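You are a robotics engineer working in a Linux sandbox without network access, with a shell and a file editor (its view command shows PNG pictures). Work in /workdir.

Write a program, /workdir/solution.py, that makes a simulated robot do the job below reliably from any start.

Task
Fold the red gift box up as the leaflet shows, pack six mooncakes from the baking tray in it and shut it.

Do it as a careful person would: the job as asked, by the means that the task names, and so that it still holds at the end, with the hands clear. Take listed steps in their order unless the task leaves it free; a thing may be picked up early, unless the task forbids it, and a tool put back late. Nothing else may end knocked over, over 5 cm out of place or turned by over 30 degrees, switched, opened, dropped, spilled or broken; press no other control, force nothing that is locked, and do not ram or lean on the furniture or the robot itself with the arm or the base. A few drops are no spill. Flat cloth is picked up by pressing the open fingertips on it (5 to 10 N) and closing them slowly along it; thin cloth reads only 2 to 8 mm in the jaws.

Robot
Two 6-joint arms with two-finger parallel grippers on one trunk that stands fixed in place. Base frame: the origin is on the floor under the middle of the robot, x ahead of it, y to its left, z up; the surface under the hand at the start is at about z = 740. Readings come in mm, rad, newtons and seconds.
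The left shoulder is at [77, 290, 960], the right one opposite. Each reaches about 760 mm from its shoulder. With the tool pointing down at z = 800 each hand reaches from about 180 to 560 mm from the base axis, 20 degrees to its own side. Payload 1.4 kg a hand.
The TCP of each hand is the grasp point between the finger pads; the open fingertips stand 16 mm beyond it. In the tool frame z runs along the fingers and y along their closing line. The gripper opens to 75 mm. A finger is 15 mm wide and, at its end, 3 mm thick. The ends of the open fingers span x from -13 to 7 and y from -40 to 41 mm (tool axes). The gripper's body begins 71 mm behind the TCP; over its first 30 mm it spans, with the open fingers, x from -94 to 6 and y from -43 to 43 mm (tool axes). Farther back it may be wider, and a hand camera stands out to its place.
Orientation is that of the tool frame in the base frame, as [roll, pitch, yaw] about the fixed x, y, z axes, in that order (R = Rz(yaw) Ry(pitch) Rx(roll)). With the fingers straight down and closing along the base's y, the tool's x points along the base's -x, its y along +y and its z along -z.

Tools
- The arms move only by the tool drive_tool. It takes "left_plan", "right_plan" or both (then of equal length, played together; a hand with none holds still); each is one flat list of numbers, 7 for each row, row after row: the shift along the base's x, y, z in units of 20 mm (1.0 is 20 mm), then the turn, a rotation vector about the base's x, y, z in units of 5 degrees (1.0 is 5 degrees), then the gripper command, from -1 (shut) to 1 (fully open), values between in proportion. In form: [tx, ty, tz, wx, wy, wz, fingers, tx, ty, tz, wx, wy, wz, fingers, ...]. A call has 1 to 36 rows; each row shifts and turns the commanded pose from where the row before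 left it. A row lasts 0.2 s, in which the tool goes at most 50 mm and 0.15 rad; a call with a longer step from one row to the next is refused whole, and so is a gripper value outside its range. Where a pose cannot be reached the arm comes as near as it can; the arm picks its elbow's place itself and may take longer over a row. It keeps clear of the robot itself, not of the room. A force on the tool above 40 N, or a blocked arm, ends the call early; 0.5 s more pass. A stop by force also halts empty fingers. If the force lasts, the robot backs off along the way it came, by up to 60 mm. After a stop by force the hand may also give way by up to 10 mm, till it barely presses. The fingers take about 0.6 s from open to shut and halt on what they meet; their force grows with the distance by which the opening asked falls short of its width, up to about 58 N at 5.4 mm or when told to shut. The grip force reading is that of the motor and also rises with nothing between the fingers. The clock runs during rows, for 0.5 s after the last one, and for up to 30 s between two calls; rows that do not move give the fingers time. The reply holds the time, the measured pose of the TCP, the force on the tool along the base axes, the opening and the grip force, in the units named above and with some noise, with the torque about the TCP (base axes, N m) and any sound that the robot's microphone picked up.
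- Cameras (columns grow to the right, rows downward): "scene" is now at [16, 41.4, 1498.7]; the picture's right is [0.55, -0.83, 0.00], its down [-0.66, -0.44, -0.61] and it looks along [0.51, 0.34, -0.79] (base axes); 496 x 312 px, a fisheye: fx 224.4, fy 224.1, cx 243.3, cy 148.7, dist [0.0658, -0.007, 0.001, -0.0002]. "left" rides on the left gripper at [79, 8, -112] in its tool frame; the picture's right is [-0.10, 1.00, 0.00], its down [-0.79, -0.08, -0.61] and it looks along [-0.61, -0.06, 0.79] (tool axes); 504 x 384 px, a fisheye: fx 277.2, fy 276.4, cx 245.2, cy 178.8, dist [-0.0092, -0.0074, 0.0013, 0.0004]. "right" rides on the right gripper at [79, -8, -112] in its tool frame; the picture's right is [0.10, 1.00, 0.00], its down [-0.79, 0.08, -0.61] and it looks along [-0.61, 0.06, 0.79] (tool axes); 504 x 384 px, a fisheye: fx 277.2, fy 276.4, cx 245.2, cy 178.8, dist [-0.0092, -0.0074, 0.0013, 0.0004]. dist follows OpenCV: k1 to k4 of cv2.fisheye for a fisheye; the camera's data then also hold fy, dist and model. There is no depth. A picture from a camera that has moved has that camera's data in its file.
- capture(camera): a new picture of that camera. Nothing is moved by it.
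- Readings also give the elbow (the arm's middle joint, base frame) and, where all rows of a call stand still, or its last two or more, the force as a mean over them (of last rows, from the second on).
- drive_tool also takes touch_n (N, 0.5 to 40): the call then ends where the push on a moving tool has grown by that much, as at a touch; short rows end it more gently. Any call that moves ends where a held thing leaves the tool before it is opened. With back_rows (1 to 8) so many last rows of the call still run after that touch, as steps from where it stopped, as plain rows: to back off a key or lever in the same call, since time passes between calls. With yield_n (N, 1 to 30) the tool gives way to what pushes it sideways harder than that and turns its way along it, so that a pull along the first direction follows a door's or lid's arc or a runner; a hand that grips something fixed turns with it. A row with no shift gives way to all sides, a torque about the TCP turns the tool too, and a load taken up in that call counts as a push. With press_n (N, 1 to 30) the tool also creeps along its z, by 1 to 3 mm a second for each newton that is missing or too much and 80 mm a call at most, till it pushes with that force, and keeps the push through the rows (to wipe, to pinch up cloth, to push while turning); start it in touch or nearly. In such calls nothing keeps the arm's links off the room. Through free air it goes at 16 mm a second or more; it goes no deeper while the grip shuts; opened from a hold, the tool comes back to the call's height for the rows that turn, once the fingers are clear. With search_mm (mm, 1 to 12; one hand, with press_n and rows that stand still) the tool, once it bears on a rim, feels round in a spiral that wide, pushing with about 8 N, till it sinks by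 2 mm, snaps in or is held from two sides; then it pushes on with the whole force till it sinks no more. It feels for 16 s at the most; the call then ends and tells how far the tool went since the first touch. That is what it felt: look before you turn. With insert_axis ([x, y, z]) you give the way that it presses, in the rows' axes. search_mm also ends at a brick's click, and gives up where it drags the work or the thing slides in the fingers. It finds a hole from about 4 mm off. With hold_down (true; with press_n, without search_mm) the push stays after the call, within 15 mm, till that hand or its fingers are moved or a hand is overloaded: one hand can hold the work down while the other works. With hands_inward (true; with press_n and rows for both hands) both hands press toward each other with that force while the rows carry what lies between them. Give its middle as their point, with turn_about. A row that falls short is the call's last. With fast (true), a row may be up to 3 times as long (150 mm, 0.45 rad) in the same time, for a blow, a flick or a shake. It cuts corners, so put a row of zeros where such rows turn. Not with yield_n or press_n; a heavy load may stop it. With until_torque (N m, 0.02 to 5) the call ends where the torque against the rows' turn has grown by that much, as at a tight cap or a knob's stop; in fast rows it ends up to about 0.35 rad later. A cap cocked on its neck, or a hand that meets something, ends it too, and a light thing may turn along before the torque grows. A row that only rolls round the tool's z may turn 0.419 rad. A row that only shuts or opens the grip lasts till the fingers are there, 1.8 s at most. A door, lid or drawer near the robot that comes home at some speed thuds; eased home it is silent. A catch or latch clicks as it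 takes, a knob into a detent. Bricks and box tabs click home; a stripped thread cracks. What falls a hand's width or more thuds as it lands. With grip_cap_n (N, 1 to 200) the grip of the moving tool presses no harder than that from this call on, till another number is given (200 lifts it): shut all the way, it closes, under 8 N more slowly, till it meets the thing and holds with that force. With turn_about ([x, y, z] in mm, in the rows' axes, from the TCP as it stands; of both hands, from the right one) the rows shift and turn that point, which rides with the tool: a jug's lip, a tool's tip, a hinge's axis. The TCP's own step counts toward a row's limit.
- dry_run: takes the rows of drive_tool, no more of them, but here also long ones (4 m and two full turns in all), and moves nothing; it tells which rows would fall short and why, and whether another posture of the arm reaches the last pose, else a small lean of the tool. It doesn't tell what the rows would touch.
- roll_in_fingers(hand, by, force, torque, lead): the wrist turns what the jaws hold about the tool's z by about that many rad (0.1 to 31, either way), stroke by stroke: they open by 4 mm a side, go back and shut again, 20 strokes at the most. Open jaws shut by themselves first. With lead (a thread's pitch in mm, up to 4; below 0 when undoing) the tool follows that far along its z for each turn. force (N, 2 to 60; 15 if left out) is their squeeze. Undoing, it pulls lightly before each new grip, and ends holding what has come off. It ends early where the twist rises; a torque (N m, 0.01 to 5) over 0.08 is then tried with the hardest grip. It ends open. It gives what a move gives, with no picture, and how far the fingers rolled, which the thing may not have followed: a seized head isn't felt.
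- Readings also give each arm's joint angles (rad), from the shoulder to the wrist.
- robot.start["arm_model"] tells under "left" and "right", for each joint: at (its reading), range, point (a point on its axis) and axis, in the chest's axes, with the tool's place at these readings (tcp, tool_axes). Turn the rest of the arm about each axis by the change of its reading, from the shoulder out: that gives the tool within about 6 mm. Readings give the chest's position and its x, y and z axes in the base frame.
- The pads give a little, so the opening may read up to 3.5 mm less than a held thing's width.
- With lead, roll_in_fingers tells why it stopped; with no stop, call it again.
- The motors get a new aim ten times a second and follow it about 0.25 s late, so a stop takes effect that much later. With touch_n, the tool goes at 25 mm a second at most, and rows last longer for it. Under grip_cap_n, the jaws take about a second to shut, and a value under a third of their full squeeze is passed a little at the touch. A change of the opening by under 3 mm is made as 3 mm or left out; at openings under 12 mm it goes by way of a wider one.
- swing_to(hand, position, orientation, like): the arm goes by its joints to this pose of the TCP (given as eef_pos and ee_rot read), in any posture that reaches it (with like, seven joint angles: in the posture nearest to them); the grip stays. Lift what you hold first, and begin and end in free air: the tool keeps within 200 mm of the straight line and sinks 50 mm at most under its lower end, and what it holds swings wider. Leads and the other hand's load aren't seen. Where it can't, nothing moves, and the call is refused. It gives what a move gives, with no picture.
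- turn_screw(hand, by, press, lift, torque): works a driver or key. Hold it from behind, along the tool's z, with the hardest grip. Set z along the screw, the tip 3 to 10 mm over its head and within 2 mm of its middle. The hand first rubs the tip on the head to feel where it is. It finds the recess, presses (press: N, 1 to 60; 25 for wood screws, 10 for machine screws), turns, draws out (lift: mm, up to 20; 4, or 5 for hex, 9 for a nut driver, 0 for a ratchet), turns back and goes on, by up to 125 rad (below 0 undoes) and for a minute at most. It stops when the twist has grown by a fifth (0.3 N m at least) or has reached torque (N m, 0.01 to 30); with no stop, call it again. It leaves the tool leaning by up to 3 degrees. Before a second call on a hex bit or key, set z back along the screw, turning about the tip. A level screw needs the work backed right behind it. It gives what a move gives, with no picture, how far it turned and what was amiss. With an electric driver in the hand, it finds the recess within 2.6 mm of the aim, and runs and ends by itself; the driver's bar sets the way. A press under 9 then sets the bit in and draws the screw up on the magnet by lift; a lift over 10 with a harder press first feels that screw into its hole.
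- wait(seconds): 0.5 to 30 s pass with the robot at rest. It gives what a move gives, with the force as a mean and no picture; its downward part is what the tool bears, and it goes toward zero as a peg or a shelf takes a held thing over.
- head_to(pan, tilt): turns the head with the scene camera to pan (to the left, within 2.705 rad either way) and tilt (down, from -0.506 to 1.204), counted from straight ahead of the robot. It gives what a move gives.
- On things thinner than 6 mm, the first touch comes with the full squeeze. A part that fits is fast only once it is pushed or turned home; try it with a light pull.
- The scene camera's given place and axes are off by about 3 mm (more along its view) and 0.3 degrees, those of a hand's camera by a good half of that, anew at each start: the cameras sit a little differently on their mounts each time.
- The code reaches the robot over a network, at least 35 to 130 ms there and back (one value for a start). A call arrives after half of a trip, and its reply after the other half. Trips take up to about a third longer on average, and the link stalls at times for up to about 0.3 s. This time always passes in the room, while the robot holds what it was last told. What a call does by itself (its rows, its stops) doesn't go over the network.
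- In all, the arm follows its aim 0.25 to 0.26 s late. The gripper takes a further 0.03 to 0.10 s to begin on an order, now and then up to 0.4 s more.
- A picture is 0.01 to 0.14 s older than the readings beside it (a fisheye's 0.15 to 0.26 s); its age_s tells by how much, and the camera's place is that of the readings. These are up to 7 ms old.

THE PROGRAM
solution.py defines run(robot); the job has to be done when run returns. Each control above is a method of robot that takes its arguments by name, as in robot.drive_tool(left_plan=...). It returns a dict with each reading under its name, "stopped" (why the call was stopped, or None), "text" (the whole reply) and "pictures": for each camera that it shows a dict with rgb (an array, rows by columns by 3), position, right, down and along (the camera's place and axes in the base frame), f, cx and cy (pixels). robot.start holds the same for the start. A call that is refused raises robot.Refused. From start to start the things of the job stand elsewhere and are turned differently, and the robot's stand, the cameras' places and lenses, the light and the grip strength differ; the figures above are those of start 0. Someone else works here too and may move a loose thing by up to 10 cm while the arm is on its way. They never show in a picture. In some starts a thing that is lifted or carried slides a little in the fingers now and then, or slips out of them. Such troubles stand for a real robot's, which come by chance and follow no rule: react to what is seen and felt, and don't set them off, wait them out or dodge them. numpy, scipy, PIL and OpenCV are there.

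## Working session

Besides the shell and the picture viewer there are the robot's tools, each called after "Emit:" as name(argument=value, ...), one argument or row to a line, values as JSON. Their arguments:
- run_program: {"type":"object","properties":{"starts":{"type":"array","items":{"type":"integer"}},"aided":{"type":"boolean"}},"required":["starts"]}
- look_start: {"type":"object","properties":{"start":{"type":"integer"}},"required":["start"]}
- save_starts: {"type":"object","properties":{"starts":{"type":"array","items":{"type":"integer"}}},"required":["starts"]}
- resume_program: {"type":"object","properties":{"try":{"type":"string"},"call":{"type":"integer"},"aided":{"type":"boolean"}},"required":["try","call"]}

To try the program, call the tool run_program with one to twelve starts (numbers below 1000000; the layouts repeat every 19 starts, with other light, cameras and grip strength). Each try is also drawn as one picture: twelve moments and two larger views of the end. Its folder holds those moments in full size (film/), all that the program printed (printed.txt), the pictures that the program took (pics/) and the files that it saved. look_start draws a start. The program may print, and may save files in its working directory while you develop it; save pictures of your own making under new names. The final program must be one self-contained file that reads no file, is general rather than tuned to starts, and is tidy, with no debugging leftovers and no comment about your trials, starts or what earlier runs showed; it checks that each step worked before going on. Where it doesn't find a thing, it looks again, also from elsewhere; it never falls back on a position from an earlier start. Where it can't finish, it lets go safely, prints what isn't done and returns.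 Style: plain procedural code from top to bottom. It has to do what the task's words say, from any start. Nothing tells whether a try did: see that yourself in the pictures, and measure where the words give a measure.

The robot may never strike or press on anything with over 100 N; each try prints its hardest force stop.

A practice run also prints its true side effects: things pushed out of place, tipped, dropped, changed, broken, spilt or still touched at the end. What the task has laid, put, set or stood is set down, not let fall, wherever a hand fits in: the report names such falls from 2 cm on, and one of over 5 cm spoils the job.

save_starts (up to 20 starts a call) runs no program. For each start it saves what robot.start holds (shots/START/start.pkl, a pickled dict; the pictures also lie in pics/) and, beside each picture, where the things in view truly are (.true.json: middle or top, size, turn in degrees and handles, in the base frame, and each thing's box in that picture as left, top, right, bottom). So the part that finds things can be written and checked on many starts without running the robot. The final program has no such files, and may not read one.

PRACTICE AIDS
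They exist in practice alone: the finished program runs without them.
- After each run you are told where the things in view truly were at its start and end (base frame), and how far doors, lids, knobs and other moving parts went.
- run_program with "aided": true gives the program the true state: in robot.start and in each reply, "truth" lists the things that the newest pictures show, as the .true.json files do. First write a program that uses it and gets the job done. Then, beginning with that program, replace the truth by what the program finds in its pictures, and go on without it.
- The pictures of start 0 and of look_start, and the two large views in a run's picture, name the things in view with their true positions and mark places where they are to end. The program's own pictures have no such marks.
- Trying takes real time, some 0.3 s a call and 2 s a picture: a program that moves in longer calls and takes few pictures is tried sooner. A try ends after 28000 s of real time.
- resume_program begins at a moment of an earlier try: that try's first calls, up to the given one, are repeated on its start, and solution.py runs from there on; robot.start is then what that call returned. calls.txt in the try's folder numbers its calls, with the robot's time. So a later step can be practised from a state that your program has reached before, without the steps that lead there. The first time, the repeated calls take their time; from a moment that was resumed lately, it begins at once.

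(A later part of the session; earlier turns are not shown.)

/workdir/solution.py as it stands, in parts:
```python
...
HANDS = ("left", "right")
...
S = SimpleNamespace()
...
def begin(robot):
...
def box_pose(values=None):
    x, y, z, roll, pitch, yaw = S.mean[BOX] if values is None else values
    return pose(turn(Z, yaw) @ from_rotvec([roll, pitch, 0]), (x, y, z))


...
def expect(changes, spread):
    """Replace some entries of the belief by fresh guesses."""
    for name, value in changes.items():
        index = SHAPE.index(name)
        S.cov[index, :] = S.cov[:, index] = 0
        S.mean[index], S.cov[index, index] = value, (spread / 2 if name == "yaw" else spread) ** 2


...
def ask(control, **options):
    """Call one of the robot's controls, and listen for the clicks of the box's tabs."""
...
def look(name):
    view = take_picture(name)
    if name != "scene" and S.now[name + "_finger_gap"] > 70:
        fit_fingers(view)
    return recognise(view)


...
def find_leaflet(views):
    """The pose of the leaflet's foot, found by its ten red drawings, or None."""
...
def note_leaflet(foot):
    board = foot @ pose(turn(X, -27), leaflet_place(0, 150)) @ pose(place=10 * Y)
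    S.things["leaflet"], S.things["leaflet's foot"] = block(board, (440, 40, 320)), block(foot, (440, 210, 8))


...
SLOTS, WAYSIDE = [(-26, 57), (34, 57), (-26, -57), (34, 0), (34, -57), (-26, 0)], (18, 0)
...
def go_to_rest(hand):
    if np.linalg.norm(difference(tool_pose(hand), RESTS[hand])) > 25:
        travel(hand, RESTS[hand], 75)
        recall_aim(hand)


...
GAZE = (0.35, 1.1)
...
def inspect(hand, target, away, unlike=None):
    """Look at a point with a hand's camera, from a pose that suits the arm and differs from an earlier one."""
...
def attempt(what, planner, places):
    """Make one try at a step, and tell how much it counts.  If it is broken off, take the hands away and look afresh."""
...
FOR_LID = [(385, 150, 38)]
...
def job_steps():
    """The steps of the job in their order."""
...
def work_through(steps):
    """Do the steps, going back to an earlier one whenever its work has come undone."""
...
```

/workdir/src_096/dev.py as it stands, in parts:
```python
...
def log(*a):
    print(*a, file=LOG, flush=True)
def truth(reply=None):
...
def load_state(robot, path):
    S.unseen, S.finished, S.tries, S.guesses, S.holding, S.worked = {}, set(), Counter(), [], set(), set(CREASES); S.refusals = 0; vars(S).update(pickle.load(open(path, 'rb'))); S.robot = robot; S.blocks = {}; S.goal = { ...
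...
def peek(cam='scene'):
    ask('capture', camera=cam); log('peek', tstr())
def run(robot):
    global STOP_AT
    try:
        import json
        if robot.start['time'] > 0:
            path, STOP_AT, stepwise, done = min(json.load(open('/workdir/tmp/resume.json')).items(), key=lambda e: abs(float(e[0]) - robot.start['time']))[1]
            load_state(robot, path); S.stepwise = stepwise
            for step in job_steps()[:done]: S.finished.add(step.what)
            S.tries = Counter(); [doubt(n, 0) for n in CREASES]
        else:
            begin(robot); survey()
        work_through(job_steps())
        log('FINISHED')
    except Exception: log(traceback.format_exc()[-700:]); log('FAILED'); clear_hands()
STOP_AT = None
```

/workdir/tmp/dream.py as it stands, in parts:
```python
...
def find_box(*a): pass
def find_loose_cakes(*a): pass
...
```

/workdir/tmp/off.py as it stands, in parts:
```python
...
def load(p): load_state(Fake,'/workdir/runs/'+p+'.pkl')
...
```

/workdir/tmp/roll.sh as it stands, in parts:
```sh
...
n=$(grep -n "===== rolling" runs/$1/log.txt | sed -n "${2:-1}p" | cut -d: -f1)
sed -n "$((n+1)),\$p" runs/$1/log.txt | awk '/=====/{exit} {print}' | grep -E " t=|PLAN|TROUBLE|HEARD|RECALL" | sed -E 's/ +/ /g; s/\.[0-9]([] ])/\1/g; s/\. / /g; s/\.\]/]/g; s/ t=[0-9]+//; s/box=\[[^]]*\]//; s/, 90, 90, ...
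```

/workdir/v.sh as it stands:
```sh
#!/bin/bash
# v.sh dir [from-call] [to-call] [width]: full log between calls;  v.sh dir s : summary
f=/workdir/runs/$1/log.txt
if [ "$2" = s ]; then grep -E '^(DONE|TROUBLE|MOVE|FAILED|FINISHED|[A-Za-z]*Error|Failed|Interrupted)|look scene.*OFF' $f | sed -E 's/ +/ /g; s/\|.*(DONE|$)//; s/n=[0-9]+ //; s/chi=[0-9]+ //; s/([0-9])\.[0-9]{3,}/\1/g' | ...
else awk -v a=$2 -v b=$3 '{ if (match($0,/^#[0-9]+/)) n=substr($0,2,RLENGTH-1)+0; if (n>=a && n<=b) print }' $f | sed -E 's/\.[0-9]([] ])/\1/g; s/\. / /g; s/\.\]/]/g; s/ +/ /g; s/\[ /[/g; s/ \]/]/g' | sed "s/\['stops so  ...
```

View /workdir/tmp/m.jpg

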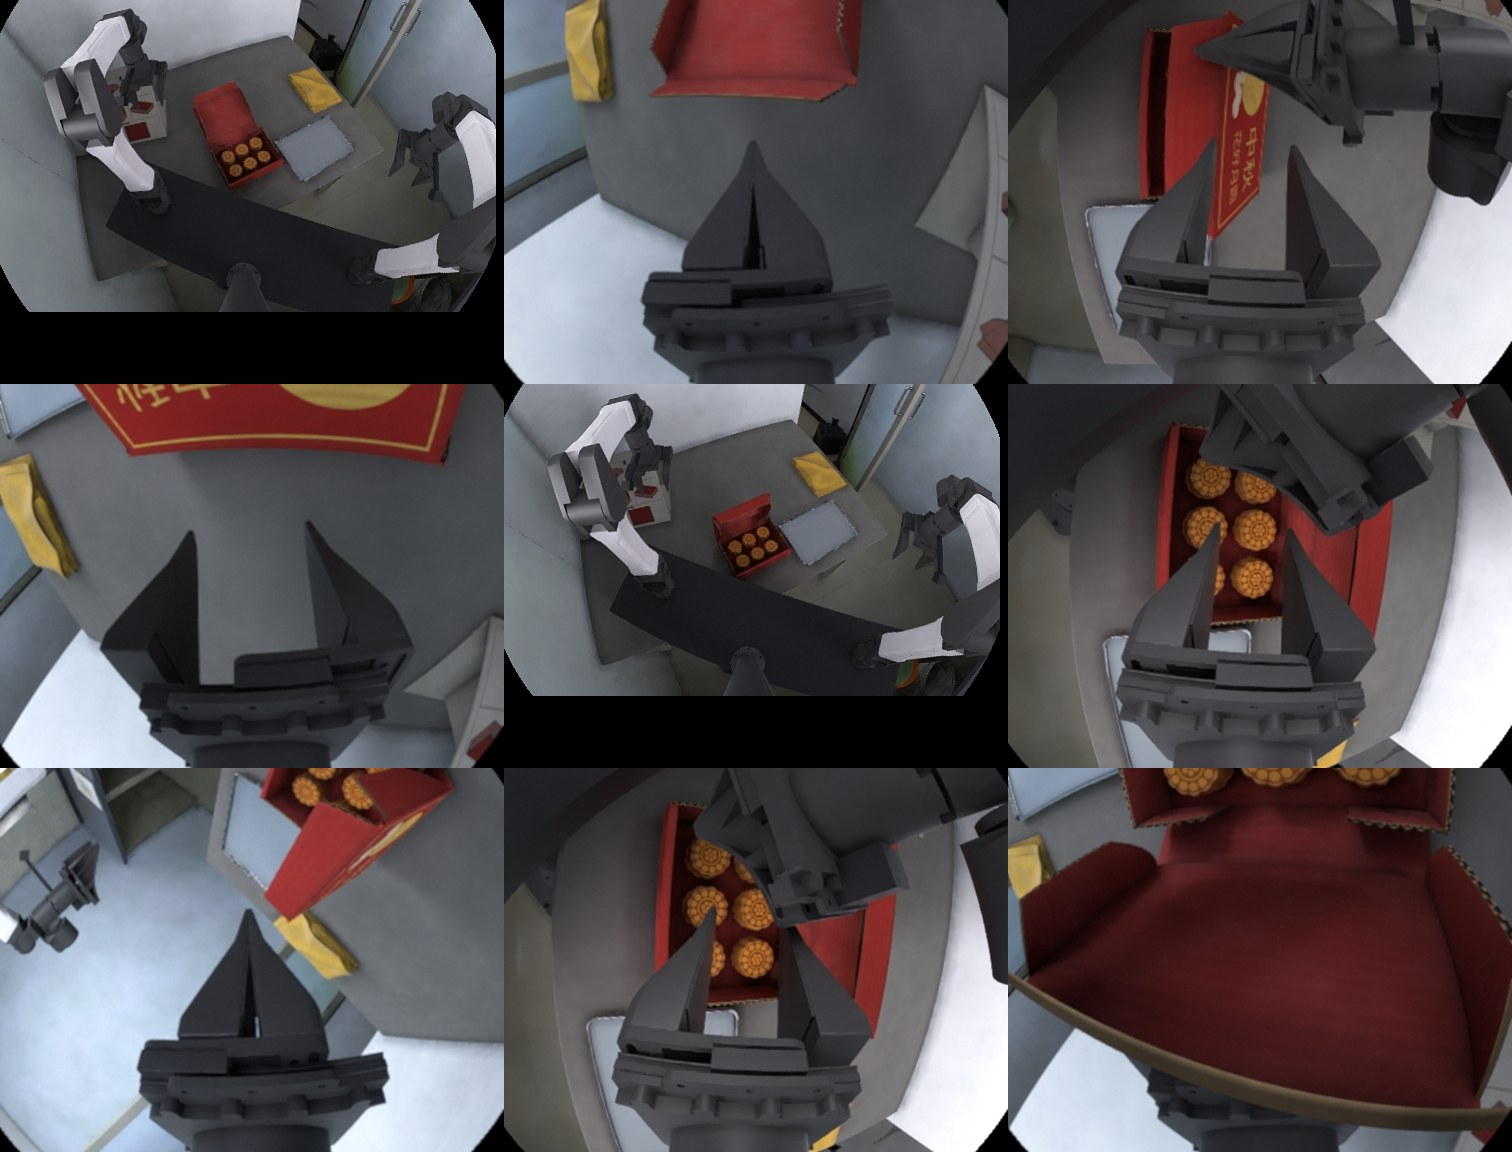

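```bash
cd /workdir; sed -n 714,754p runs/095_start38/log.txt | cut -c1-200 | sed -E 's/ t=[0-9]+//; s/  +/ /g'
```

```text
===== shutting the lid
#614 l tip [270. 61.6 194.2] e [2.6 1.6 0.2] [] F [-1.6 0.2 -0.2] gap 0.0 39.3 | box=[341 150 741 47 0] 
#615 look left n=98 ok=0.99 chi=1 mis=2323 box [340.4 150.3 46.8] err [-0.6 0.3 -0.2] | 
#617 l tip [253.2 63.9 118.5] e [-0.3 3.9 -5.9] [32, -1, 52] F [ 4.5 -1.1 0. ] gap 0.0 39.0 | box=[341 150 741 47 0] flap=51 lid=0 back=31 
#618 l tip [221.5 61.9 157.1] e [ 0.1 1.9 -2.9] [43, 0, 53] F [ 4.1 -1.5 -0.2] gap 0.0 39.7 | box=[341 150 741 47 0] flap=51 lid=0 back=42 
#619 l tip [181.4 61.4 186.1] e [-0.4 2.5 -3. ] [55, 1, 55] F [ 4.9 -2. -0.4] gap 0.0 39.1 | box=[341 150 741 47 0] flap=51 lid=2 lbe=87 back=54 
#620 l tip [136. 60. 201.8] e [-0.4 2. -5. ] [67, 2, 56] F [ 0.8 -1.3 -0.2] gap 0.0 39.6 | box=[341 150 741 47 0] flap=51 lid=5 lbe=88 back=66 rbe=88 
#621 l tip [ 88. 60.5 209.9] e [ 0. 2.5 -3.7] [78, 3, 58] F [ 3.9 -1.4 -0.1] gap 0.0 39.2 | box=[341 150 741 47 0] flap=51 lid=7 lbe=89 back=78 rbe=89 
#622 l tip [ 44.8 60.4 207. ] e [ 3.4 2.7 -2.8] [90, 5, 60] F [ 3.9 -0.7 1.7] gap 0.0 39.1 | box=[341 150 741 47 0] flap=55 lid=8 lbe=90 back=88 
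#623 l tip [ 3.1 59.6 194.6] e [ 1.4 2.1 -2.5] [90, 19, 60] F [ 2.3 -0.6 1.3] gap 0.0 39.3 | box=[341 150 741 47 0] flap=55 lid=21 lbe=90 back=90 
#624 l tip [-32.3 59.5 173. ] e [-0.4 1.8 -1.5] [90, 34, 60] F [-0.2 1.3 1.8] gap 0.0 38.9 | box=[341 150 741 47 0] flap=55 lid=37 
#625 r tip [ -7.3 4.3 237.3] e [ 4.3 -1.4 3.4] [] F [ 1.5 -0.6 0.7] gap 35.0 0.1 | box=[341 150 741 47 0] flap=55 lid=37 
 alt 956 0.95 -> 1122 0.94 {'back': 70, 'lid': 45, 'flap': 75}
#626 look right n=174 ok=0.95 chi=2 mis=921 box [343.2 152.8 46.4] err [ 2.2 2.8 -0.6] OFF top=89/80 inner=89/99 | flap=55 lid=37
#628 r tip [-14.3 5.5 191.3] e [ 1.5 -0.2 1.1] [90, 36, 60] F [0.9 0.3 0.7] gap 35.0 0.1 | box=[341 150 741 47 0] flap=55 lid=37 
#629 r tip [-30.6 5.7 161.9] e [-7.1 0.1 -5.5] [90, 40, 60] F [ 5.7 -0.6 2.3] gap 35.0 0.1 | box=[341 150 741 47 0] flap=62 lid=41 
#630 l tip [-35.6 59.7 220.5] e [ 0.5 1.9 -4. ] [] F [ 0. 1. -1.9] gap 0.0 40.1 | box=[341 150 741 47 0] flap=62 lid=42 
#631 l tip [146.3 224. 245. ] e [ 4. 1.1 -0.1] [] F [ 3.3 -1.3 0.8] gap 74.8 0.0 | box=[341 150 741 47 0] flap=62 lid=42 
RECALL left [ 1.9 3.6 -0.1]
#632 r tip [-47.8 5.7 138.7] e [-6.7 0.1 -6.2] [90, 50, 60] F [5.6 0.2 1.3] gap 35.0 0.0 | box=[341 150 741 47 0] flap=62 lid=52 
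#633 r tip [-54.8 5.6 124.6] e [-5.9 -0. -4.4] [90, 57, 60] F [ 3.8 -0.7 1.1] gap 35.0 0.0 | box=[341 150 741 47 0] flap=62 lid=58 
#634 r tip [-60.7 5.8 109.7] e [-6. 0.2 -2.9] [90, 63, 60] F [-1. -1.2 3.2] gap 35.0 0.6 | box=[341 150 741 47 0] flap=62 lid=63 
#635 l tip [114.4 1.9 83.4] e [-1.7 3.7 -2. ] [] F [0.6 0.4 0.5] gap 59.8 0.1 | box=[341 150 741 47 0] flap=62 lid=63 back=90 lbe=90 rbe=90 
 alt 146 0.96 -> 288 0.96 {'back': 70, 'lid': 45, 'flap': 75}
#636 look left n=103 ok=0.96 chi=11 mis=-14 box [337.1 146.7 46.7] err [-3.9 -3.3 -0.3] OFF top=89/80 inner=89/99 back=84/90 lid=69/64 lbe=86/90 | flap=62 lid=64 back=90 lbe=90 rbe=90
#638 l tip [90.2 -3.7 13.6] e [ 6.1 -1.9 3.2] [90, 63, 60] F [ 0.2 1.8 25. ] gap 59.2 0.1 | box=[341 149 741 47 0] back=90 flap=62 lbe=90 rbe=90 lid=63 
#639 r tip [-44.3 3.1 91.1] e [-2. -2.5 -8.8] [90, 64, 108] F [-4.5 -0.1 1.8] gap 35.3 1.8 | box=[341 149 741 47 0] back=90 flap=97 lid=67 lbe=90 rbe=90 
#640 r tip [-43.1 3.1 95.2] e [-3.8 -4.1 -8.8] [90, 64, 108] F [-7.4 0. 0.5] gap 35.3 1.3 | box=[341 149 741 48 0] back=90 flap=97 lid=66 lbe=90 rbe=90 
#641 r tip [-39.5 4.2 92.1] e [-3.1 -4.5 -4.4] [90, 68, 118] F [-9.7 -1.2 2. ] gap 35.3 2.1 | box=[341 149 741 48 0] back=90 flap=109 lid=66 lbe=90 rbe=90 
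#642 r tip [-40.5 4.7 81.2] e [-0.7 -4.9 -2.7] [90, 73, 118] F [-3. -0.6 2.9] gap 35.4 2.0 | box=[341 149 741 48 0] back=90 flap=113 lid=71 lbe=90 rbe=90 
#643 r tip [-42.1 5.2 74.3] e [ 1.1 -5. 4. ] [90, 78, 116] F [-6. -2.7 5.5] gap 35.4 2.2 | box=[341 149 741 48 0] back=90 flap=113 lid=74 lbe=90 rbe=90 
#644 r tip [-43.2 5.2 68.7] e [ 2.1 -5.3 2.9] [90, 78, 116] F [-4.4 -2.5 5.6] gap 35.5 2.6 | box=[341 149 741 48 0] back=90 flap=112 lid=77 lbe=90 rbe=90 
#645 r tip [-80.4 2.5 41.4] e [-5.3 -3.2 -5.9] [90, 90, 92] F [-1.2 -0.2 7.2] gap 35.2 1.5 | box=[331 137 741 48 0] back=88 flap=85 lbe=90 lid=95 rbe=90 
wait box=[331 137 741 48 0] back=88 flap=85 lbe=89 lid=95 rbe=90
#647 r tip [-80.9 5.6 94.3] e [ 0.3 -0.1 -1. ] [90, 90, 92] F [-0.7 -0.9 -2.4] gap 35.0 0.0 | box=[331 137 741 48 0] back=88 lbe=89 rbe=89 flap=85 lid=95 
#648 l tip [112. -1.3 81.4] e [-4.1 0.4 -4.1] [] F [-1.8 -0.1 -2. ] gap 59.8 0.1 | box=[331 137 741 48 0] back=88 flap=85 lid=95 lbe=89 rbe=89 
#649 r tip [-362.2 -292.5 244.9] e [3.4 0.6 1. ] [] F [-2.1 1.6 -3.1] gap 74.6 0.1 | box=[331 137 741 48 0] back=88 lbe=89 rbe=89 lid=95 
#650 l tip [147.4 220.8 242.8] e [-4.9 -1. -2.3] [] F [-0.1 -0.9 0.1] gap 74.6 0.1 | box=[331 137 741 48 0] lbe=89 back=88 lid=95 rbe=89 
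RECALL left [-2.6 -4.3 -2.3]
#651 look scene n=332 ok=0.99 chi=15 mis=5818 box [332.8 135.1 46.7] err [ 1.8 -1.9 -1.3] OFF top=90/80 inner=89/99 flap=92/85 | back=88 lid=95 flap=85
DONE shutting the lid call 651 t 1461 | lfe=90 ls=90 lbe=86 front=90 top=80 inner=99 lw=102 rs=90 flap=85 lid=95 back=88 rw=100 rbe=86 rfe=90
```

```bash
cd /workdir; for d in runs/09[45]_*; do n=$(grep -c "===== shutting" $d/log.txt); echo -n "$(basename $d):$n "; done; echo; cat f.sh; cat tmp/rs.py
```

```text
094_start21:11 094_start22:0 094_start26:11 094_start27:0 094_start28:0 094_start33:11 094_start34:11 094_start35:11 094_start36:11 094_start37:11 095_start38:1 095_start39:1 095_start40:1 095_start41:1 095_start43:0 095_start45:1 095_start46:1 095_start47:1 095_start53:0 095_start54:1 
#!/bin/bash
# f.sh dir from to [width] [keep-regex]
/workdir/v.sh $1 $2 $3 400 | grep -v '^ alt' | sed -E 's/box=\[[^]]*\]//; s/ t=[0-9]+//; s/ gap 0 [0-9]+//; s/ tip / /; s/ +/ /g' | python3 -c "
import sys,re
k='${5:-.}'
for l in sys.stdin:
    a,b,c=l.rstrip().partition('|')
    if l.startswith('wait'): a,b,c='wait','|',l[4:]
    print((a+b+' '.join(w for w in c.split() if re.match(k,w)))[:${4:-150}])"
# rs.py DIR CALL STOP stepwise [done]
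import sys,json,os
d,c,stop,sw=sys.argv[1:5]; p='/workdir/tmp/resume.json'
j=json.load(open(p)) if os.path.exists(p) else {}
t=open(f'/workdir/runs/{d}/calls.txt').read().split('\n')[int(c)-1].split(); assert t[0]==c,t
j={k:v for k,v in j.items() if abs(float(k)-float(t[1]))>0.5}
j[t[1]]=[f'/workdir/runs/{d}/state_{c}.pkl',None if stop=='-' else stop,int(sw),int(sys.argv[5]) if len(sys.argv)>5 else 0]
assert os.path.exists(j[t[1]][0]); json.dump(j,open(p,'w')); print(t[1],j[t[1]])
```

```bash
cd /workdir; cat > tmp/tuck.py <<'E'
import sys,re,glob
for d in sys.argv[1:]:
    L=open(f'runs/{d}/log.txt').read().split('\n')
    idx=[i for i,l in enumerate(L) if l.startswith('===== shutting')]
    for i0 in idx:
        print('--',d)
        seg=[]
        for l in L[i0+1:]:
            if l.startswith(('=====','DONE')): break
            seg.append(l)
        looks=[k for k,l in enumerate(seg) if ' look ' in l]
        start=looks[2] if len(looks)>2 else 0
        out=[]
        for l in seg[start:]:
            m=re.match(r'#(\d+) t=\d+ (\w) tip \[(.*?)\] e \[(.*?)\] (\[.*?\])',l)
            g=lambda k:(re.search(r'\b'+k+r'=(-?\d+)',l.split('|')[-1]) or [0,'-'])[1]
            if m and m[5]!='[]':
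                tip=[round(float(x)) for x in m[3].split()]; e=[round(float(x)) for x in m[4].split()]
                box=re.search(r'box=\[\s*(.*?)\]',l)[1].split()
                out.append(f"{m[2]}({tip[0]},{tip[2]})e({e[0]},{e[2]}) {g('back')}/{g('lid')}/{g('flap')} @{box[0]},{box[1]},{box[3]},{box[4]}")
            elif ' look ' in l: out.append('look '+re.search(r'err \[.*?\]',l)[0]+' '+' '.join(re.findall(r'(?:back|lid|flap)=\d+/\d+',l)))
            elif 'TROUBLE' in l: out.append(l)
        print('; '.join(out))
E
python3 tmp/tuck.py 095_start{39,40,41,45,46,47,54}
```

```text
-- 095_start39
look err [0.3 2.5 0.1] ; l(86,12)e(2,2) 90/62/58 @337,145,46,0; r(-44,96)e(-1,-4) 90/65/96 @338,145,46,0; r(-38,91)e(2,-1) 90/67/113 @338,145,46,0; r(-37,82)e(5,2) 90/71/118 @338,145,46,0; r(-37,74)e(9,10) 90/74/122 @338,145,46,0; r(-38,68)e(10,9) 90/78/121 @338,145,46,0; r(-66,70)e(9,23) 87/81/93 @328,134,46,0; l(87,9)e(3,-1) 88/95/85 @328,134,46,0; r(-82,41)e(-7,-6) 88/95/85 @328,134,46,0; r(-86,91)e(-5,-4) 88/95/85 @328,134,46,0; look err [ 3.9  0.2 -0.4] flap=92/85
-- 095_start40
look err [-5.2  4.1  0.5] ; l(88,6)e(4,1) 86/66/57 @387,141,36,0; r(-50,89)e(-5,-11) 86/73/93 @387,141,36,0; r(-48,94)e(-8,-12) 86/71/93 @387,141,36,0; r(-48,96)e(-10,-14) 86/70/93 @387,141,36,0; r(-44,86)e(-10,-14) 86/73/109 @387,141,36,0; r(-44,79)e(-5,-9) 86/77/114 @387,141,36,0; r(-44,74)e(-1,-3) 86/79/116 @387,141,36,0; r(-44,71)e(1,-2) 86/80/117 @387,141,36,0; r(-83,38)e(-10,-8) 88/95/85 @387,140,36,0; r(-80,90)e(-1,-4) 88/95/85 @387,141,36,0; look err [-5.7  2.6 -0.1] flap=92/85
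-- 095_start41
look err [-7.3  0.9  0.3] ; l(86,9)e(2,3) 90/64/47 @389,150,37,0; r(-61,78)e(-16,-22) 90/75/73 @389,150,37,0; r(-57,90)e(-22,-20) 90/70/79 @389,150,37,0; r(-52,87)e(-19,-23) 90/70/93 @389,150,37,0; r(-48,79)e(-16,-21) 90/73/111 @389,150,37,0; r(-46,80)e(-12,-20) 90/73/115 @389,150,37,0; r(-46,80)e(-11,-20) 90/73/116 @389,150,37,0; r(-47,77)e(-9,-12) 90/74/116 @389,150,37,0; r(-48,72)e(-6,-4) 90/76/116 @389,150,37,0; r(-82,41)e(-8,-5) 90/93/87 @385,145,38,0; r(-80,90)e(-1,-4) 89/94/86 @385,145,38,0; look err [-5.6 -0.1 -1. ] flap=92/86
-- 095_start45
look err [-8.1  6.8  0.7] flap=59/63; l(87,10)e(3,-1) 90/63/62 @368,165,34,0; r(-47,88)e(-4,-12) 88/72/92 @369,165,34,0; r(-46,93)e(-7,-12) 88/70/92 @369,165,34,0; r(-45,95)e(-9,-14) 88/69/92 @369,165,34,0; r(-44,84)e(-11,-15) 88/73/101 @369,165,34,0; r(-43,86)e(-9,-13) 88/73/103 @369,165,34,0; r(-42,78)e(-5,-10) 88/76/111 @369,165,34,0; r(-43,73)e(-2,-3) 88/79/111 @369,165,34,0; r(-44,70)e(0,-2) 88/80/110 @369,165,34,0; r(-84,42)e(-9,-5) 89/93/87 @368,164,34,0; r(-82,91)e(-1,-4) 89/94/86 @368,164,34,0; look err [-7.6  7.7  0.5] lid=90/94 flap=92/86
-- 095_start46
look err [-8.3 -3.5 -0.4] ; l(83,12)e(-1,2) 90/63/57 @348,155,46,0; r(-49,89)e(-6,-11) 90/69/89 @348,155,46,0; r(-44,98)e(-6,-8) 90/65/95 @348,155,46,0; r(-42,86)e(-6,-11) 90/69/109 @348,155,46,0; r(-39,82)e(-2,-6) 90/72/116 @348,155,46,0; r(-40,73)e(2,0) 90/75/118 @348,155,46,0; r(-40,70)e(4,1) 90/77/118 @348,155,46,0; r(-81,42)e(-6,-6) 90/92/88 @347,154,46,0; r(-83,93)e(-2,-2) 90/93/87 @347,154,46,0; look err [-5.2 -5.8 -0.5] flap=92/87
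-- 095_start47
look err [-3.   4.9  0.8] ; l(89,6)e(4,1) 90/63/48 @385,148,36,0; r(-57,84)e(-12,-16) 90/73/78 @385,148,37,0; r(-52,95)e(-14,-15) 90/69/84 @385,148,37,0; r(-49,92)e(-14,-17) 90/69/94 @385,148,37,0; r(-44,84)e(-11,-16) 90/72/114 @385,148,37,0; r(-37,84)e(0,-4) 90/70/126 @385,148,37,0; r(-37,82)e(6,-3) 90/72/127 @385,148,37,0; r(-38,77)e(8,8) 90/74/127 @385,148,37,0; r(-40,71)e(9,8) 90/77/127 @385,148,37,0; r(-69,62)e(4,16) 87/86/91 @374,136,37,0; l(90,6)e(6,0) 87/87/95 @374,136,37,0; r(-67,62)e(6,16) 87/87/95 @374,136,37,0; r(-82,90)e(-2,-5) 87/86/91 @373,136,37,0; look err [-1.6  3.1 -0.5] 
-- 095_start54
look err [-2.5 -0.   0.2] ; l(87,7)e(3,2) 90/62/49 @382,152,37,0; r(-58,82)e(-14,-19) 90/73/78 @382,152,37,0; r(-54,92)e(-18,-18) 90/69/83 @382,152,37,0; r(-50,89)e(-16,-20) 90/68/99 @382,152,37,0; r(-46,82)e(-14,-18) 90/71/114 @382,152,37,0; r(-44,84)e(-10,-16) 90/71/118 @382,152,37,0; r(-40,81)e(-3,-7) 90/72/128 @382,152,37,0; r(-39,77)e(5,1) 90/73/131 @382,152,37,0; r(-39,74)e(7,5) 90/74/130 @382,152,37,0; r(-40,72)e(9,8) 90/76/130 @382,152,37,0; r(-80,40)e(-7,-6) 90/93/88 @381,151,37,0; r(-80,91)e(-1,-3) 90/93/87 @381,151,37,0; look err [-0.8 -0.7 -0.2] flap=92/87
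```

```bash
cd /workdir; sed -n 652,700p runs/096_start48/calls.txt | tr '\n' ';' | sed 's/ s drive_tool/d/g'; echo; sed -n 615,662p runs/096_start51/calls.txt | tr '\n' ';' | sed 's/ s drive_tool/d/g'; echo; cat tmp/resume.json; echo; cat tmp/dream.py; cat src/build.sh; sed -n 400,463p src/p4_vision.py
```

```text
652 1451.5d;653 1451.5 s capture;654 1455.0d;655 1455.1 s capture;656 1464.4d;657 1464.4 s capture;658 1464.8 s dry_run;659 1466.7d;660 1468.1d;661 1469.5d;662 1470.9d;663 1472.5d;664 1473.8d;665 1475.0d;666 1476.2d;667 1479.4d;668 1479.4 s capture;669 1480.9 s dry_run;670 1482.3d;671 1483.5d;672 1484.6d;673 1488.6d;674 1489.7d;675 1490.7d;676 1491.7d;677 1494.0d;678 1494.1 s capture;679 1495.5 s dry_run;680 1499.2d;681 1500.1d;682 1501.1d;683 1501.8d;684 1502.6d;685 1503.3d;686 1504.1d;687 1504.8d;688 1505.6d;689 1506.3d;690 1507.1d;691 1507.8d;692 1508.6d;693 1510.8d;694 1515.3 s wait;695 1517.3d;696 1520.3d;697 1523.5d;698 1525.9d;699 1525.9 s capture;700 1543.7d;
615 1396.7d;616 1398.5d;617 1400.6d;618 1400.7 s capture;619 1404.7d;620 1405.0 s capture;621 1412.8d;622 1412.9 s capture;623 1413.3 s dry_run;624 1415.4d;625 1416.8d;626 1418.2d;627 1419.7d;628 1421.1d;629 1422.5d;630 1423.8d;631 1425.5d;632 1428.7d;633 1428.8 s capture;634 1430.3 s dry_run;635 1431.7d;636 1432.7d;637 1434.0d;638 1436.4d;639 1437.7d;640 1438.7d;641 1439.8d;642 1442.5d;643 1442.6 s capture;644 1444.0 s dry_run;645 1447.6d;646 1448.7d;647 1449.5d;648 1450.3d;649 1451.1d;650 1452.0d;651 1453.0d;652 1453.8d;653 1454.6d;654 1457.8d;655 1462.4 s wait;656 1464.2d;657 1467.3d;658 1470.5d;659 1473.0d;660 1473.2 s capture;661 1493.2d;662 1493.3 s capture;
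{"1226.8": ["/workdir/runs/082_start7/state_572.pkl", "starting the back wall", 1, 0], "995.3": ["/workdir/runs/082_start7/state_456.pkl", "starting the back wall", 1, 0], "1342.9": ["/workdir/runs/082_start9/state_575.pkl", null, 0, 0], "589.4": ["/workdir/runs/089_start23/state_256.pkl", "starting the back wall", 0, 0], "706.6": ["/workdir/runs/089_start30/state_308.pkl", "starting the back wall", 0, 0], "624.9": ["/workdir/runs/089_start31/state_256.pkl", "starting the back wall", 0, 0], "688.7": ["/workdir/runs/089_start19/state_287.pkl", "starting the back wall", 0, 0], "92.5": ["/workdir/runs/089_start27/state_32.pkl", "folding the left back ear in", 0, 0]}
exec(open('/workdir/tmp/lay.py').read())
import time
OUT=[]
VERB=os.environ.get('V')
def log(*a):
    if a[0]=='=====': OUT.append('\n  '+''.join(w[0] for w in a[1].split() if w not in('the','a')) if VERB else ' '+''.join(w[0] for w in a[1].split() if w not in('the','a')))
    elif a[0]=='MOVE': OUT.append(f'[>{tuple(map(int,a[2]))}]')
    elif a[0]=='TROUBLE': OUT.append('!!'); raise Failed('x')
    elif VERB and a[0]=='   place': OUT.append(f' {tuple(map(int,a[1]))}:{a[2]}+{a[3]}')
def carry_out(hand,stroke,hold,touched):
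    ch=dict(stroke()[-1].angles); kind=stroke.func.__name__
    if hold: [ch.pop(k,0) for k in hold()[-1].angles]
    if kind=='tilt_path' and 'back' in ch: ch['back']=8
    if kind=='twist_path' and 'back' in ch: ch['back']=33
    if kind=='press_path': S.clicks+=1
    if kind in('drag_path','shove_path','shift_path'): OUT.append(kind[:3]+hand[0]+(str(tuple(int(v) for v in ch.values()))+f'c{cramped(ch):.0f}'))
    S.mean=S.mean.copy(); expect(ch,1)
def pack_cake(hand,stroke,name,slot):
    OUT.append(f'{hand[0]}{np.degrees(np.arccos(-stroke()[0].tool[2,2])):.0f}'); S.packed += [slot] * (slot != WAYSIDE); note_cakes({**{each: foot for each, foot in S.cakes.items() if each != name}, **({name: carry(box_pose(), (*slot, CARD))} if slot == WAYSIDE else {})})
def shut_lid(*a): expect({'back':88,'lid':80},1)
def find_box(*a): pass
def find_loose_cakes(*a): pass
def checkpoint(*a): pass
_mr=make_room_for
def make_room_for(p,pl):
    s=_mr(p,pl); OUT.append(f':{s.cost:.0f}'); return s
S.view=None
for i in map(int,sys.argv[1:]):
    S.packed=[]; S.setbacks=0; S.refusals=0; S.clicks=0; S.finished=set(); S.tries=Counter(); layout(i); note_table(); OUT.clear(); t=time.time()
    try: work_through(job_steps())
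    except Failed: pass
    print(i,tuple(map(int,LAY[i][0])),''.join(OUT),f'{time.time()-t:.0f}s',flush=True)
#!/bin/bash
cd /workdir/src; cat p1_base.py p2_belief.py p3_move.py p4_vision.py $( ls p[5-8]_*.py 2>/dev/null ) dev.py "$@" > ../solution.py; python3 -m py_compile ../solution.py
    warm = (r - b > 0.4 * r + 4) & (hue > 0.24)
    yellow = cv2.blur((warm & (hue > 0.63)).astype(np.float32), (7, 7)) > 0.5
    orange = np.where(view.hidden, np.nan, warm).astype(np.float32)
    feet = np.mgrid[130:800:5, -450:550:5, TABLE + 3.5:TABLE + 4].reshape(3, -1).T
    feet = feet[at_pixels(orange * ~yellow, project(view, feet + CAKE_HEIGHT * Z)) == 1]
    scores, cakes = cake_scores(view, orange, feet), []
    while len(feet) and scores.max() > 0.4:
        near = feet[scores.argmax()] + np.mgrid[-7:8, -7:8, 0:1].reshape(3, -1).T
        weights = cake_scores(view, orange, near)
        cakes.append(np.average(near, 0, np.maximum(weights - 0.85 * weights.max(), 0)))
        scores[np.linalg.norm(feet - cakes[-1], axis=1) < 42] = 0
    return cakes


def leaflet_place(across, up):
    """A point of the leaflet, which leans back on its foot, in the frame of that foot."""
    return np.array([across, 0.45 * up - 96, 0.89 * up])


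DRAWINGS = [(w, h) for w in (-150, -50, 50, 150) for h in (142, 230)] + [(-102, 48), (102, 48)]
INKED = [leaflet_place(w + a, h + b) for w, h in DRAWINGS for a, b in ((-20, -6), (20, 6), (0, 14), (0, -14))]
PLAIN = ([leaflet_place(w, h) for w in range(-200, 201, 50) for h in (98, 186, 280)]
         + [leaflet_place(w, h) for w in range(-200, 201, 100) for h in (120, 165, 210, 255)]
         + [leaflet_place(w, h) for w in (-185, -20, 20, 185) for h in (25, 65)])


def find_leaflet(views):
    """The pose of the leaflet's foot, found by its ten red drawings, or None."""
    inks = []
    for view in views:
        red = (view.smooth[..., 0] - view.smooth[..., 1]) / (view.smooth[..., 0] + 8)
        box = cv2.dilate(box_silhouette(view, placed_panels(S.mean[BOX], S.mean[BENDS]))[::2, ::2], np.ones((15, 15), np.uint8))
        inks.append(np.where(view.hidden | (box > 0), np.nan, np.clip((red - np.median(red) - 0.08) / 0.1, 0, 1)))

    def best_of(places, yaw):
        score = 0
        for view, ink in zip(views, inks):
            inked, plain = (at_pixels(ink, project(view, points @ turn(Z, yaw).T + places[:, None]), outside=np.nan) for points in (INKED, PLAIN))
            score = score + np.nansum(2 * inked - 1, 1) - np.nansum(plain, 1)
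        return score.max(), yaw, tuple(places[score.argmax()])
    anywhere, around = np.mgrid[100:900:14, 300:900:14, TABLE:TABLE + 1].reshape(3, -1).T, np.mgrid[-15:16:3, -15:16:3, 0:1].reshape(3, -1).T
    rough = sorted(best_of(anywhere, yaw) for yaw in range(-120, -15, 6))[-4:]
    score, yaw, place = max(best_of(place + around, yaw + more) for _, yaw, place in rough for more in (-3, -1, 1, 3))
    log('leaflet', round(score, 2), np.array(place[:2]), yaw)  #D
    return pose(turn(Z, yaw), place) if score > 10 else None


def note_leaflet(foot):
    board = foot @ pose(turn(X, -27), leaflet_place(0, 150)) @ pose(place=10 * Y)
    S.things["leaflet"], S.things["leaflet's foot"] = block(board, (440, 40, 320)), block(foot, (440, 210, 8))


def note_tray(cakes):
    """The tray lies under the two rows of cakes."""
    middle = np.mean(cakes, 0)
    along = np.linalg.svd(np.subtract(cakes, middle))[2][0]
    S.things["tray"] = block(pose(np.column_stack([along, np.cross(Z, along), Z]), middle + 2.5 * Z), (270, 190, 12))


def note_cakes(cakes):
    """Keep the cakes that are not packed, given by name and foot, among the things on the table."""
    S.things = {name: thing for name, thing in S.things.items() if name not in S.cakes}
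    S.cakes = dict(cakes)
    S.things.update({name: cake_block(foot, CAKE_WIDTH) for name, foot in S.cakes.items()})
```

```bash
cd /workdir/src; python3 - <<'E'
import sys; sys.path.insert(0,'/workdir/tmp'); from ed import F
with F('dev.py') as f:
    f.rep("""            load_state(robot, path); S.stepwise = stepwise
""","""            if 'state_' in path: load_state(robot, path)
            else: adopt(robot, path)
            S.stepwise = stepwise
""")
    f.rep("""        work_through(job_steps())
        log('FINISHED')""","""        if robot.start['time'] > 0 and os.path.exists('/workdir/tmp/exp.py'): exec(open('/workdir/tmp/exp.py').read(), globals())
        else: work_through(job_steps())
        log('FINISHED')""")
    f.rep("def run(robot):\n    global STOP_AT","""def adopt(robot, path):
    begin(robot); S.gaze = GAZE
    if os.path.exists(path):
        vars(S).update(pickle.load(open(path, 'rb'))); ask('capture', camera='scene'); find_box(); return
    ask('capture', camera='scene'); t = truth()
    expect({k: v for k, v in t.items() if k != 'box'}, 2); expect(dict(x=t['box'][0], y=t['box'][1], yaw=t['box'][3]), 4)
    S.packed, S.clicks = (list(SLOTS) if t.get('flap', 0) > 20 else []), 2 * (t.get('front', 0) > 80)
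    find_box(); views = [S.view]; look('left'); foot = find_leaflet(views + [S.view])
    if foot is not None: note_leaflet(foot)
    if not S.packed: find_box(); find_loose_cakes()
    S.table = np.array([[[150, -200]], [[150, 500]], [[600, 500]], [[600, -200]]], np.float32)
    for hand in HANDS:
        first = inspect(hand, box_pose()[:3, 3], 130); inspect(hand, box_pose()[:3, 3], 110, first); go_to_rest(hand)
    find_box()
    pickle.dump({k: vars(S)[k] for k in ('mean', 'cov', 'things', 'table', 'packed', 'clicks', 'cakes')}, open(path, 'wb'))
def run(robot):
    global STOP_AT""")
E
./build.sh; cd /workdir; cat > tmp/exp.py <<'E'
steps=job_steps()
for _ in range(2):
    attempt("shutting the lid", plan_shutting, FOR_LID); S.setbacks+=1
    peek()
    if truth()['back']>80: break
E
python3 - <<'E'
import json
p='/workdir/tmp/resume.json'
j={"1455.1":["/workdir/tmp/adopt48.pkl",None,1,40],"1405.0":["/workdir/tmp/adopt51.pkl",None,1,40]}
json.dump(j,open(p,'w'))
E
cat tmp/lay.py | head -30; cp solution.py tmp/sol_dev.py; (OMP_NUM_THREADS=1 V=1 timeout 1500 python3 tmp/dream.py 14 > tmp/dream14.txt 2>&1 &) ; sleep 2
```

```text
exec(open('/workdir/tmp/off.py').read())
LEAF={0:(650,540,-95),1:(302,765,-37),2:(722,519,-75),3:(738,530,-73),4:(682,552,-89),5:(758,437,-91),6:(718,546,-95),7:(239,637,-49),8:(226,639,-45),9:(246,591,-46),10:(313,652,-61),11:(857,424,-71),12:(363,770,-25),13:(282,681,-57),14:(759,443,-81),15:(366,664,-29),16:(303,655,-51),17:(419,703,-40),18:(730,468,-85)}
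LAY={}
for i in range(19):
    tr=[t for c in ('scene','left','right') for t in json.load(open(f'/workdir/shots/{i}/pics/000_{c}.true.json'))['things']]
    b=[t for t in tr if t['name']=='red gift box'][0]
    cakes=[np.array([*c,743.5]) for c in {tuple(t['centre'][:2]) for t in tr if t['name']=='mooncake'}]
    LAY[i]=((*b['centre'][:2],b['yaw']+90),cakes)
def layout(i):
    S.things={}; S.cakes={}; note_cakes({f"cake {k}": f for k, f in enumerate(LAY[i][1])}); note_tray(LAY[i][1]); note_leaflet(pose(turn(Z,LEAF[i][2]),(*LEAF[i][:2],740))); setbox(*LAY[i][0])
st1=dict(side=86); st2=dict(side=87,ear=90); st3=dict(side=90,ear=90,front=90,top=82,inner=98)
def cost(job):
    c,touched,h=job; return round(min(choose(c,('table',*touched),h)[0],999))
DIAG=[1,7,8,9,10,12,13,15,16,17]
```

Emit:
resume_program(
  try="096_start48",
  call=655,
  aided=true,
)

```text
start 48: the program ran to its end; ended at 1474 s after 8 calls; force stops 0; side effects: none; picture: runs/097_start48/film.png
truly, at the start (base frame, mm): red gift box middle [348.0, 223.0, 741.0], turned -72.0 degrees; mooncake middle [584.0, 12.0, 756.0], turned -59.0 degrees; red gift box inside top [350.0, 223.0, 743.0], turned -72.0 degrees; mooncake middle [612.0, -165.0, 756.0], turned -144.0 degrees; mooncake middle [677.0, -118.0, 756.0], turned -127.0 degrees; mooncake middle [630.0, -53.0, 756.0], turned -93.0 degrees; mooncake middle [565.0, -100.0, 756.0], turned -110.0 degrees; mooncake middle [519.0, -35.0, 756.0], turned -76.0 degrees; red gift box right front ear middle [290.0, 71.0, 741.0], turned to -0.0 degrees (shut 90.0, open 0.0); red gift box front wall middle [252.0, 191.0, 741.0], turned to -0.0 degrees (shut 90.0, open 0.0); red gift box right side middle [388.0, 103.0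, 741.0], turned to 0.0 degrees (shut 90.0, open 0.0); red gift box wall top middle [226.0, 182.0, 741.0], turned to -0.0 degrees (shut 90.0, open 0.0); red gift box inner wall middle [200.0, 174.0, 741.0], turned to -0.0 degrees (shut 90.0, open 0.0); red gift box right back ear middle [483.0, 134.0, 741.0], turned to 0.0 degrees (shut 90.0, open 0.0); red gift box back wall middle [444.0, 254.0, 741.0], turned to -0.0 degrees (shut 90.0, open 0.0); red gift box left front ear middle [212.0, 310.0, 741.0], turned to -0.0 degrees (shut 90.0, open 0.0)
truly, at the end (base frame, mm): red gift box middle [358.0, 107.0, 741.0], turned -45.0 degrees; mooncake middle [296.0, 129.0, 755.0], turned -4.0 degrees; red gift box inside top [359.0, 108.0, 743.0], turned -45.0 degrees; mooncake middle [344.0, 172.0, 755.0], turned -70.0 degrees; mooncake middle [378.0, 50.0, 755.0], turned -7.0 degrees; mooncake middle [381.0, 131.0, 755.0], turned 6.0 degrees; mooncake middle [420.0, 93.0, 755.0], turned -126.0 degrees; mooncake middle [337.0, 90.0, 755.0], turned -36.0 degrees; red gift box left lid wing middle [416.0, 298.0, 817.0], turned to 101.8 degrees (shut 90.0, open 0.0); gift box leaflet middle [318.0, 655.0, 873.0], turned -56.0 degrees; red gift box left back ear middle [358.0, 212.0, 766.0], turned to 86.6 degrees (shut 90.0, open 0.0); red gift box lid flap middle [533.0, 285.0, 853.0], turned to 50.5 degrees (shut 90.0, open 0.0); red gift box left side middle [286.0, 178.0, 766.0], turned to 90.5 degrees (shut 90.0, open 0.0); red gift box lid middle [486.0, 237.0, 799.0], turned to -0.5 degrees (shut 90.0, open 0.0); red gift box back wall middle [427.0, 177.0, 753.0], turned to 28.9 degrees (shut 90.0, open 0.0); red gift box left front ear middle [255.0, 105.0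, 766.0], turned to 89.6 degrees (shut 90.0, open 0.0)
truly, parts that move: red gift box right front ear turns from 90 (shut) to 0 (open) degrees: -0 at the start, -27.9 to 145.7 on the way, 89.6 at the end; red gift box front wall turns from 90 (shut) to 0 (open) degrees: -0 at the start, -0 to 90.7 on the way, 89.5 at the end; red gift box right side turns from 90 (shut) to 0 (open) degrees: 0 at the start, 0 to 146.5 on the way, 90 at the end; red gift box wall top turns from 90 (shut) to 0 (open) degrees: -0 at the start, -0 to 98.1 on the way, 80.8 at the end; red gift box inner wall turns from 90 (shut) to 0 (open) degrees: -0 at the start, -0 to 109.4 on the way, 98.2 at the end; red gift box right back ear turns from 90 (shut) to 0 (open) degrees: 0 at the start, -27.9 to 151.7 on the way, 85.3 at the end; red gift box back wall turns from 90 (shut) to 0 (open) degrees: -0 at the start, -4.7 to 31.5 on the way, 28.9 at the end; red gift box left front ear turns from 90 (shut) to 0 (open) degrees: -0 at the start, -53.9 to 147.7 on the way, 89.6 at the end
```

Emit:
resume_program(
  try="096_start51",
  call=620,
  aided=true,
)

```text
start 51: the program ran to its end; ended at 1425 s after 8 calls; force stops 0; side effects: none; picture: runs/098_start51/film.png
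truly, at the start (base frame, mm): red gift box middle [252.0, 163.0, 741.0], turned -54.0 degrees; mooncake middle [496.0, -74.0, 756.0], turned -81.0 degrees; red gift box inside top [254.0, 164.0, 743.0], turned -54.0 degrees; mooncake middle [443.0, -133.0, 756.0], turned -98.0 degrees; mooncake middle [503.0, -187.0, 756.0], turned -132.0 degrees; mooncake middle [383.0, -80.0, 756.0], turned -64.0 degrees; mooncake middle [556.0, -127.0, 756.0], turned -115.0 degrees; mooncake middle [437.0, -20.0, 756.0], turned -47.0 degrees; red gift box back wall middle [335.0, 222.0, 741.0], turned to -0.0 degrees (shut 90.0, open 0.0); red gift box right back ear middle [408.0, 119.0, 741.0], turned to 0.0 degrees (shut 90.0, open 0.0); red gift box lid middle [413.0, 278.0, 741.0], turned to 0.0 degrees (shut 90.0, open 0.0); red gift box right side middle [326.0, 60.0, 741.0], turned to 0.0 degrees (shut 90.0, open 0.0); baking tray middle [470.0, -104.0, 746.0], turned 48.0 degrees; red gift box right lid wing middle [483.0, 186.0, 741.0], turned to 0.0 degrees (shut 90.0, open 0.0); red gift box left back ear middle [261.0, 324.0, 741.0], turned to 0.0 degrees (shut 90.0, open 0.0); red gift box left lid wing middle [348.0, 374.0, 741.0], turned to 0.0 degrees (shut 90.0, open 0.0)
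truly, at the end (base frame, mm): red gift box middle [326.0, 126.0, 741.0], turned -43.0 degrees; mooncake middle [267.0, 144.0, 755.0], turned -92.0 degrees; red gift box inside top [327.0, 127.0, 743.0], turned -43.0 degrees; mooncake middle [307.0, 187.0, 755.0], turned -45.0 degrees; mooncake middle [351.0, 68.0, 755.0], turned -7.0 degrees; mooncake middle [350.0, 151.0, 755.0], turned -71.0 degrees; mooncake middle [394.0, 113.0, 755.0], turned -13.0 degrees; mooncake middle [310.0, 105.0, 755.0], turned -87.0 degrees; red gift box left lid wing middle [375.0, 317.0, 820.0], turned to 100.7 degrees (shut 90.0, open 0.0); red gift box lid flap middle [492.0, 306.0, 859.0], turned to 49.7 degrees (shut 90.0, open 0.0); red gift box lid middle [448.0, 259.0, 803.0], turned to -0.0 degrees (shut 90.0, open 0.0); red gift box left back ear middle [322.0, 231.0, 766.0], turned to 86.1 degrees (shut 90.0, open 0.0); gift box leaflet middle [282.0, 681.0, 873.0], turned -57.0 degrees; red gift box left side middle [251.0, 194.0, 766.0], turned to 90.2 degrees (shut 90.0, open 0.0); red gift box back wall middle [392.0, 198.0, 754.0], turned to 30.5 degrees (shut 90.0, open 0.0); red gift box right lid wing middle [513.0, 191.0, 820.0], turned to 101.5 degrees (shut 90.0, open 0.0)
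truly, parts that move: red gift box back wall turns from 90 (shut) to 0 (open) degrees: -0 at the start, -3.3 to 46.7 on the way, 30.5 at the end; red gift box right back ear turns from 90 (shut) to 0 (open) degrees: 0 at the start, -27.9 to 155.8 on the way, 88.1 at the end; red gift box lid turns from 90 (shut) to 0 (open) degrees: 0 at the start, -1.7 to 10.6 on the way, -0 at the end; red gift box right side turns from 90 (shut) to 0 (open) degrees: 0 at the start, 0 to 146.7 on the way, 89.9 at the end; red gift box right lid wing turns from 90 (shut) to 0 (open) degrees: 0 at the start, 0 to 172 on the way, 101.5 at the end; red gift box left back ear turns from 90 (shut) to 0 (open) degrees: 0 at the start, -43.7 to 153.1 on the way, 86.1 at the end; red gift box left lid wing turns from 90 (shut) to 0 (open) degrees: 0 at the start, 0 to 170.2 on the way, 100.7 at the end; red gift box left side turns from 90 (shut) to 0 (open) degrees: 0 at the start, 0 to 150.4 on the way, 90.2 at the end
```

```bash
cd /workdir; tail -12 runs/097_start48/log.txt | cut -c1-200; echo; tail -8 runs/098_start51/log.txt | cut -c1-200; cat tmp/dream14.txt | cut -c1-900; ls tmp/adopt*
```

```text
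Traceback (most recent call last):
  File "solution.py", line 2567, in run
    else: adopt(robot, path)
          ~~~~~^^^^^^^^^^^^^
  File "solution.py", line 2552, in adopt
    find_box(); views = [S.view]; look('left'); foot = find_leaflet(views + [S.view])
    ~~~~~~~~^^
  File "solution.py", line 1848, in find_box
    raise Failed("the box is not to be seen")
<run_path>.Failed: the box is not to be seen

FAILED

  File "solution.py", line 2552, in adopt
    find_box(); views = [S.view]; look('left'); foot = find_leaflet(views + [S.view])
    ~~~~~~~~^^
  File "solution.py", line 1848, in find_box
    raise Failed("the box is not to be seen")
<run_path>.Failed: the box is not to be seen

FAILED
14 (370, 162, -25) 
  mrfls (350, 150, 10):8+inf (390, 150, -10):9+inf (390, 110, 0):11+21.0 (350, 190, 0):12+inf (350, 190, 20):14+inf (330, 110, 0):14+inf (350, 150, 30):16+11.0 (330, 150, -10):16+inf (350, 190, 45):17+9.0[>(350, 190, 45)]shol(356, 121, -12)c1[>(350, 190, 45)]shol(356, 136, 12)c0[>(350, 190, 45)]shol(342, 166, 37)c0:8
  sls:4
  flsu:10
  srs (370, 150, 10):5+inf (370, 190, 35):6+inf (390, 110, 20):10+29.0 (390, 110, 0):11+18.0 (350, 190, 10):12+inf (390, 150, 45):12+25.0[>(390, 110, 0)]shil(390, 110, 0)c0:18
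  frsu:3
  flbei:16
  frbei:25
  flfei:21
  frfei:15
  sfw (365, 150, 35):8+0.0[>(365, 150, 35)]shil(365, 150, 35)c0:0
  rfwoe (385, 150, 35):4+28.0 (385, 190, 45):8+19.0 (365, 190, 25):10+inf (425, 150, 55):11+12.0[>(425, 150, 55)]shil(425, 150, 55)c0:12
  pth:0
  pth:3
  sbw:7
  slw:0
  flw (345, 120, 0):5+12.0 (360, 190, 20):6+inf (385, 120, 10):11+20.0 (325, 120, 20):12+19.0[>(345, 120, 0)]shil(345, 120, 0)c0:12
  srw:12
  frw:5
  rbw:21
  ff (385, 150, 38):3+inf (345, 130, 28):10+inf (405, 150, 18):11+inf (365, 190, 28):12+inf (405, 110, 38):12+9.0 (345, 150, 48):12+4.0 (425, 190, 38):12+inf (405, 150, 58):14+3.0[>(345, 150, 48)]shil(345, 150, 48)c0:4
  mrfc:20
  pm1:20r24
  pm2:19l16
  pm3:18r8
  pm4:17l0
  pm5:17l32
  pm6:17l8
  sl:20
  pld:0 287sls: cannot access 'tmp/adopt*': No such file or directory
```

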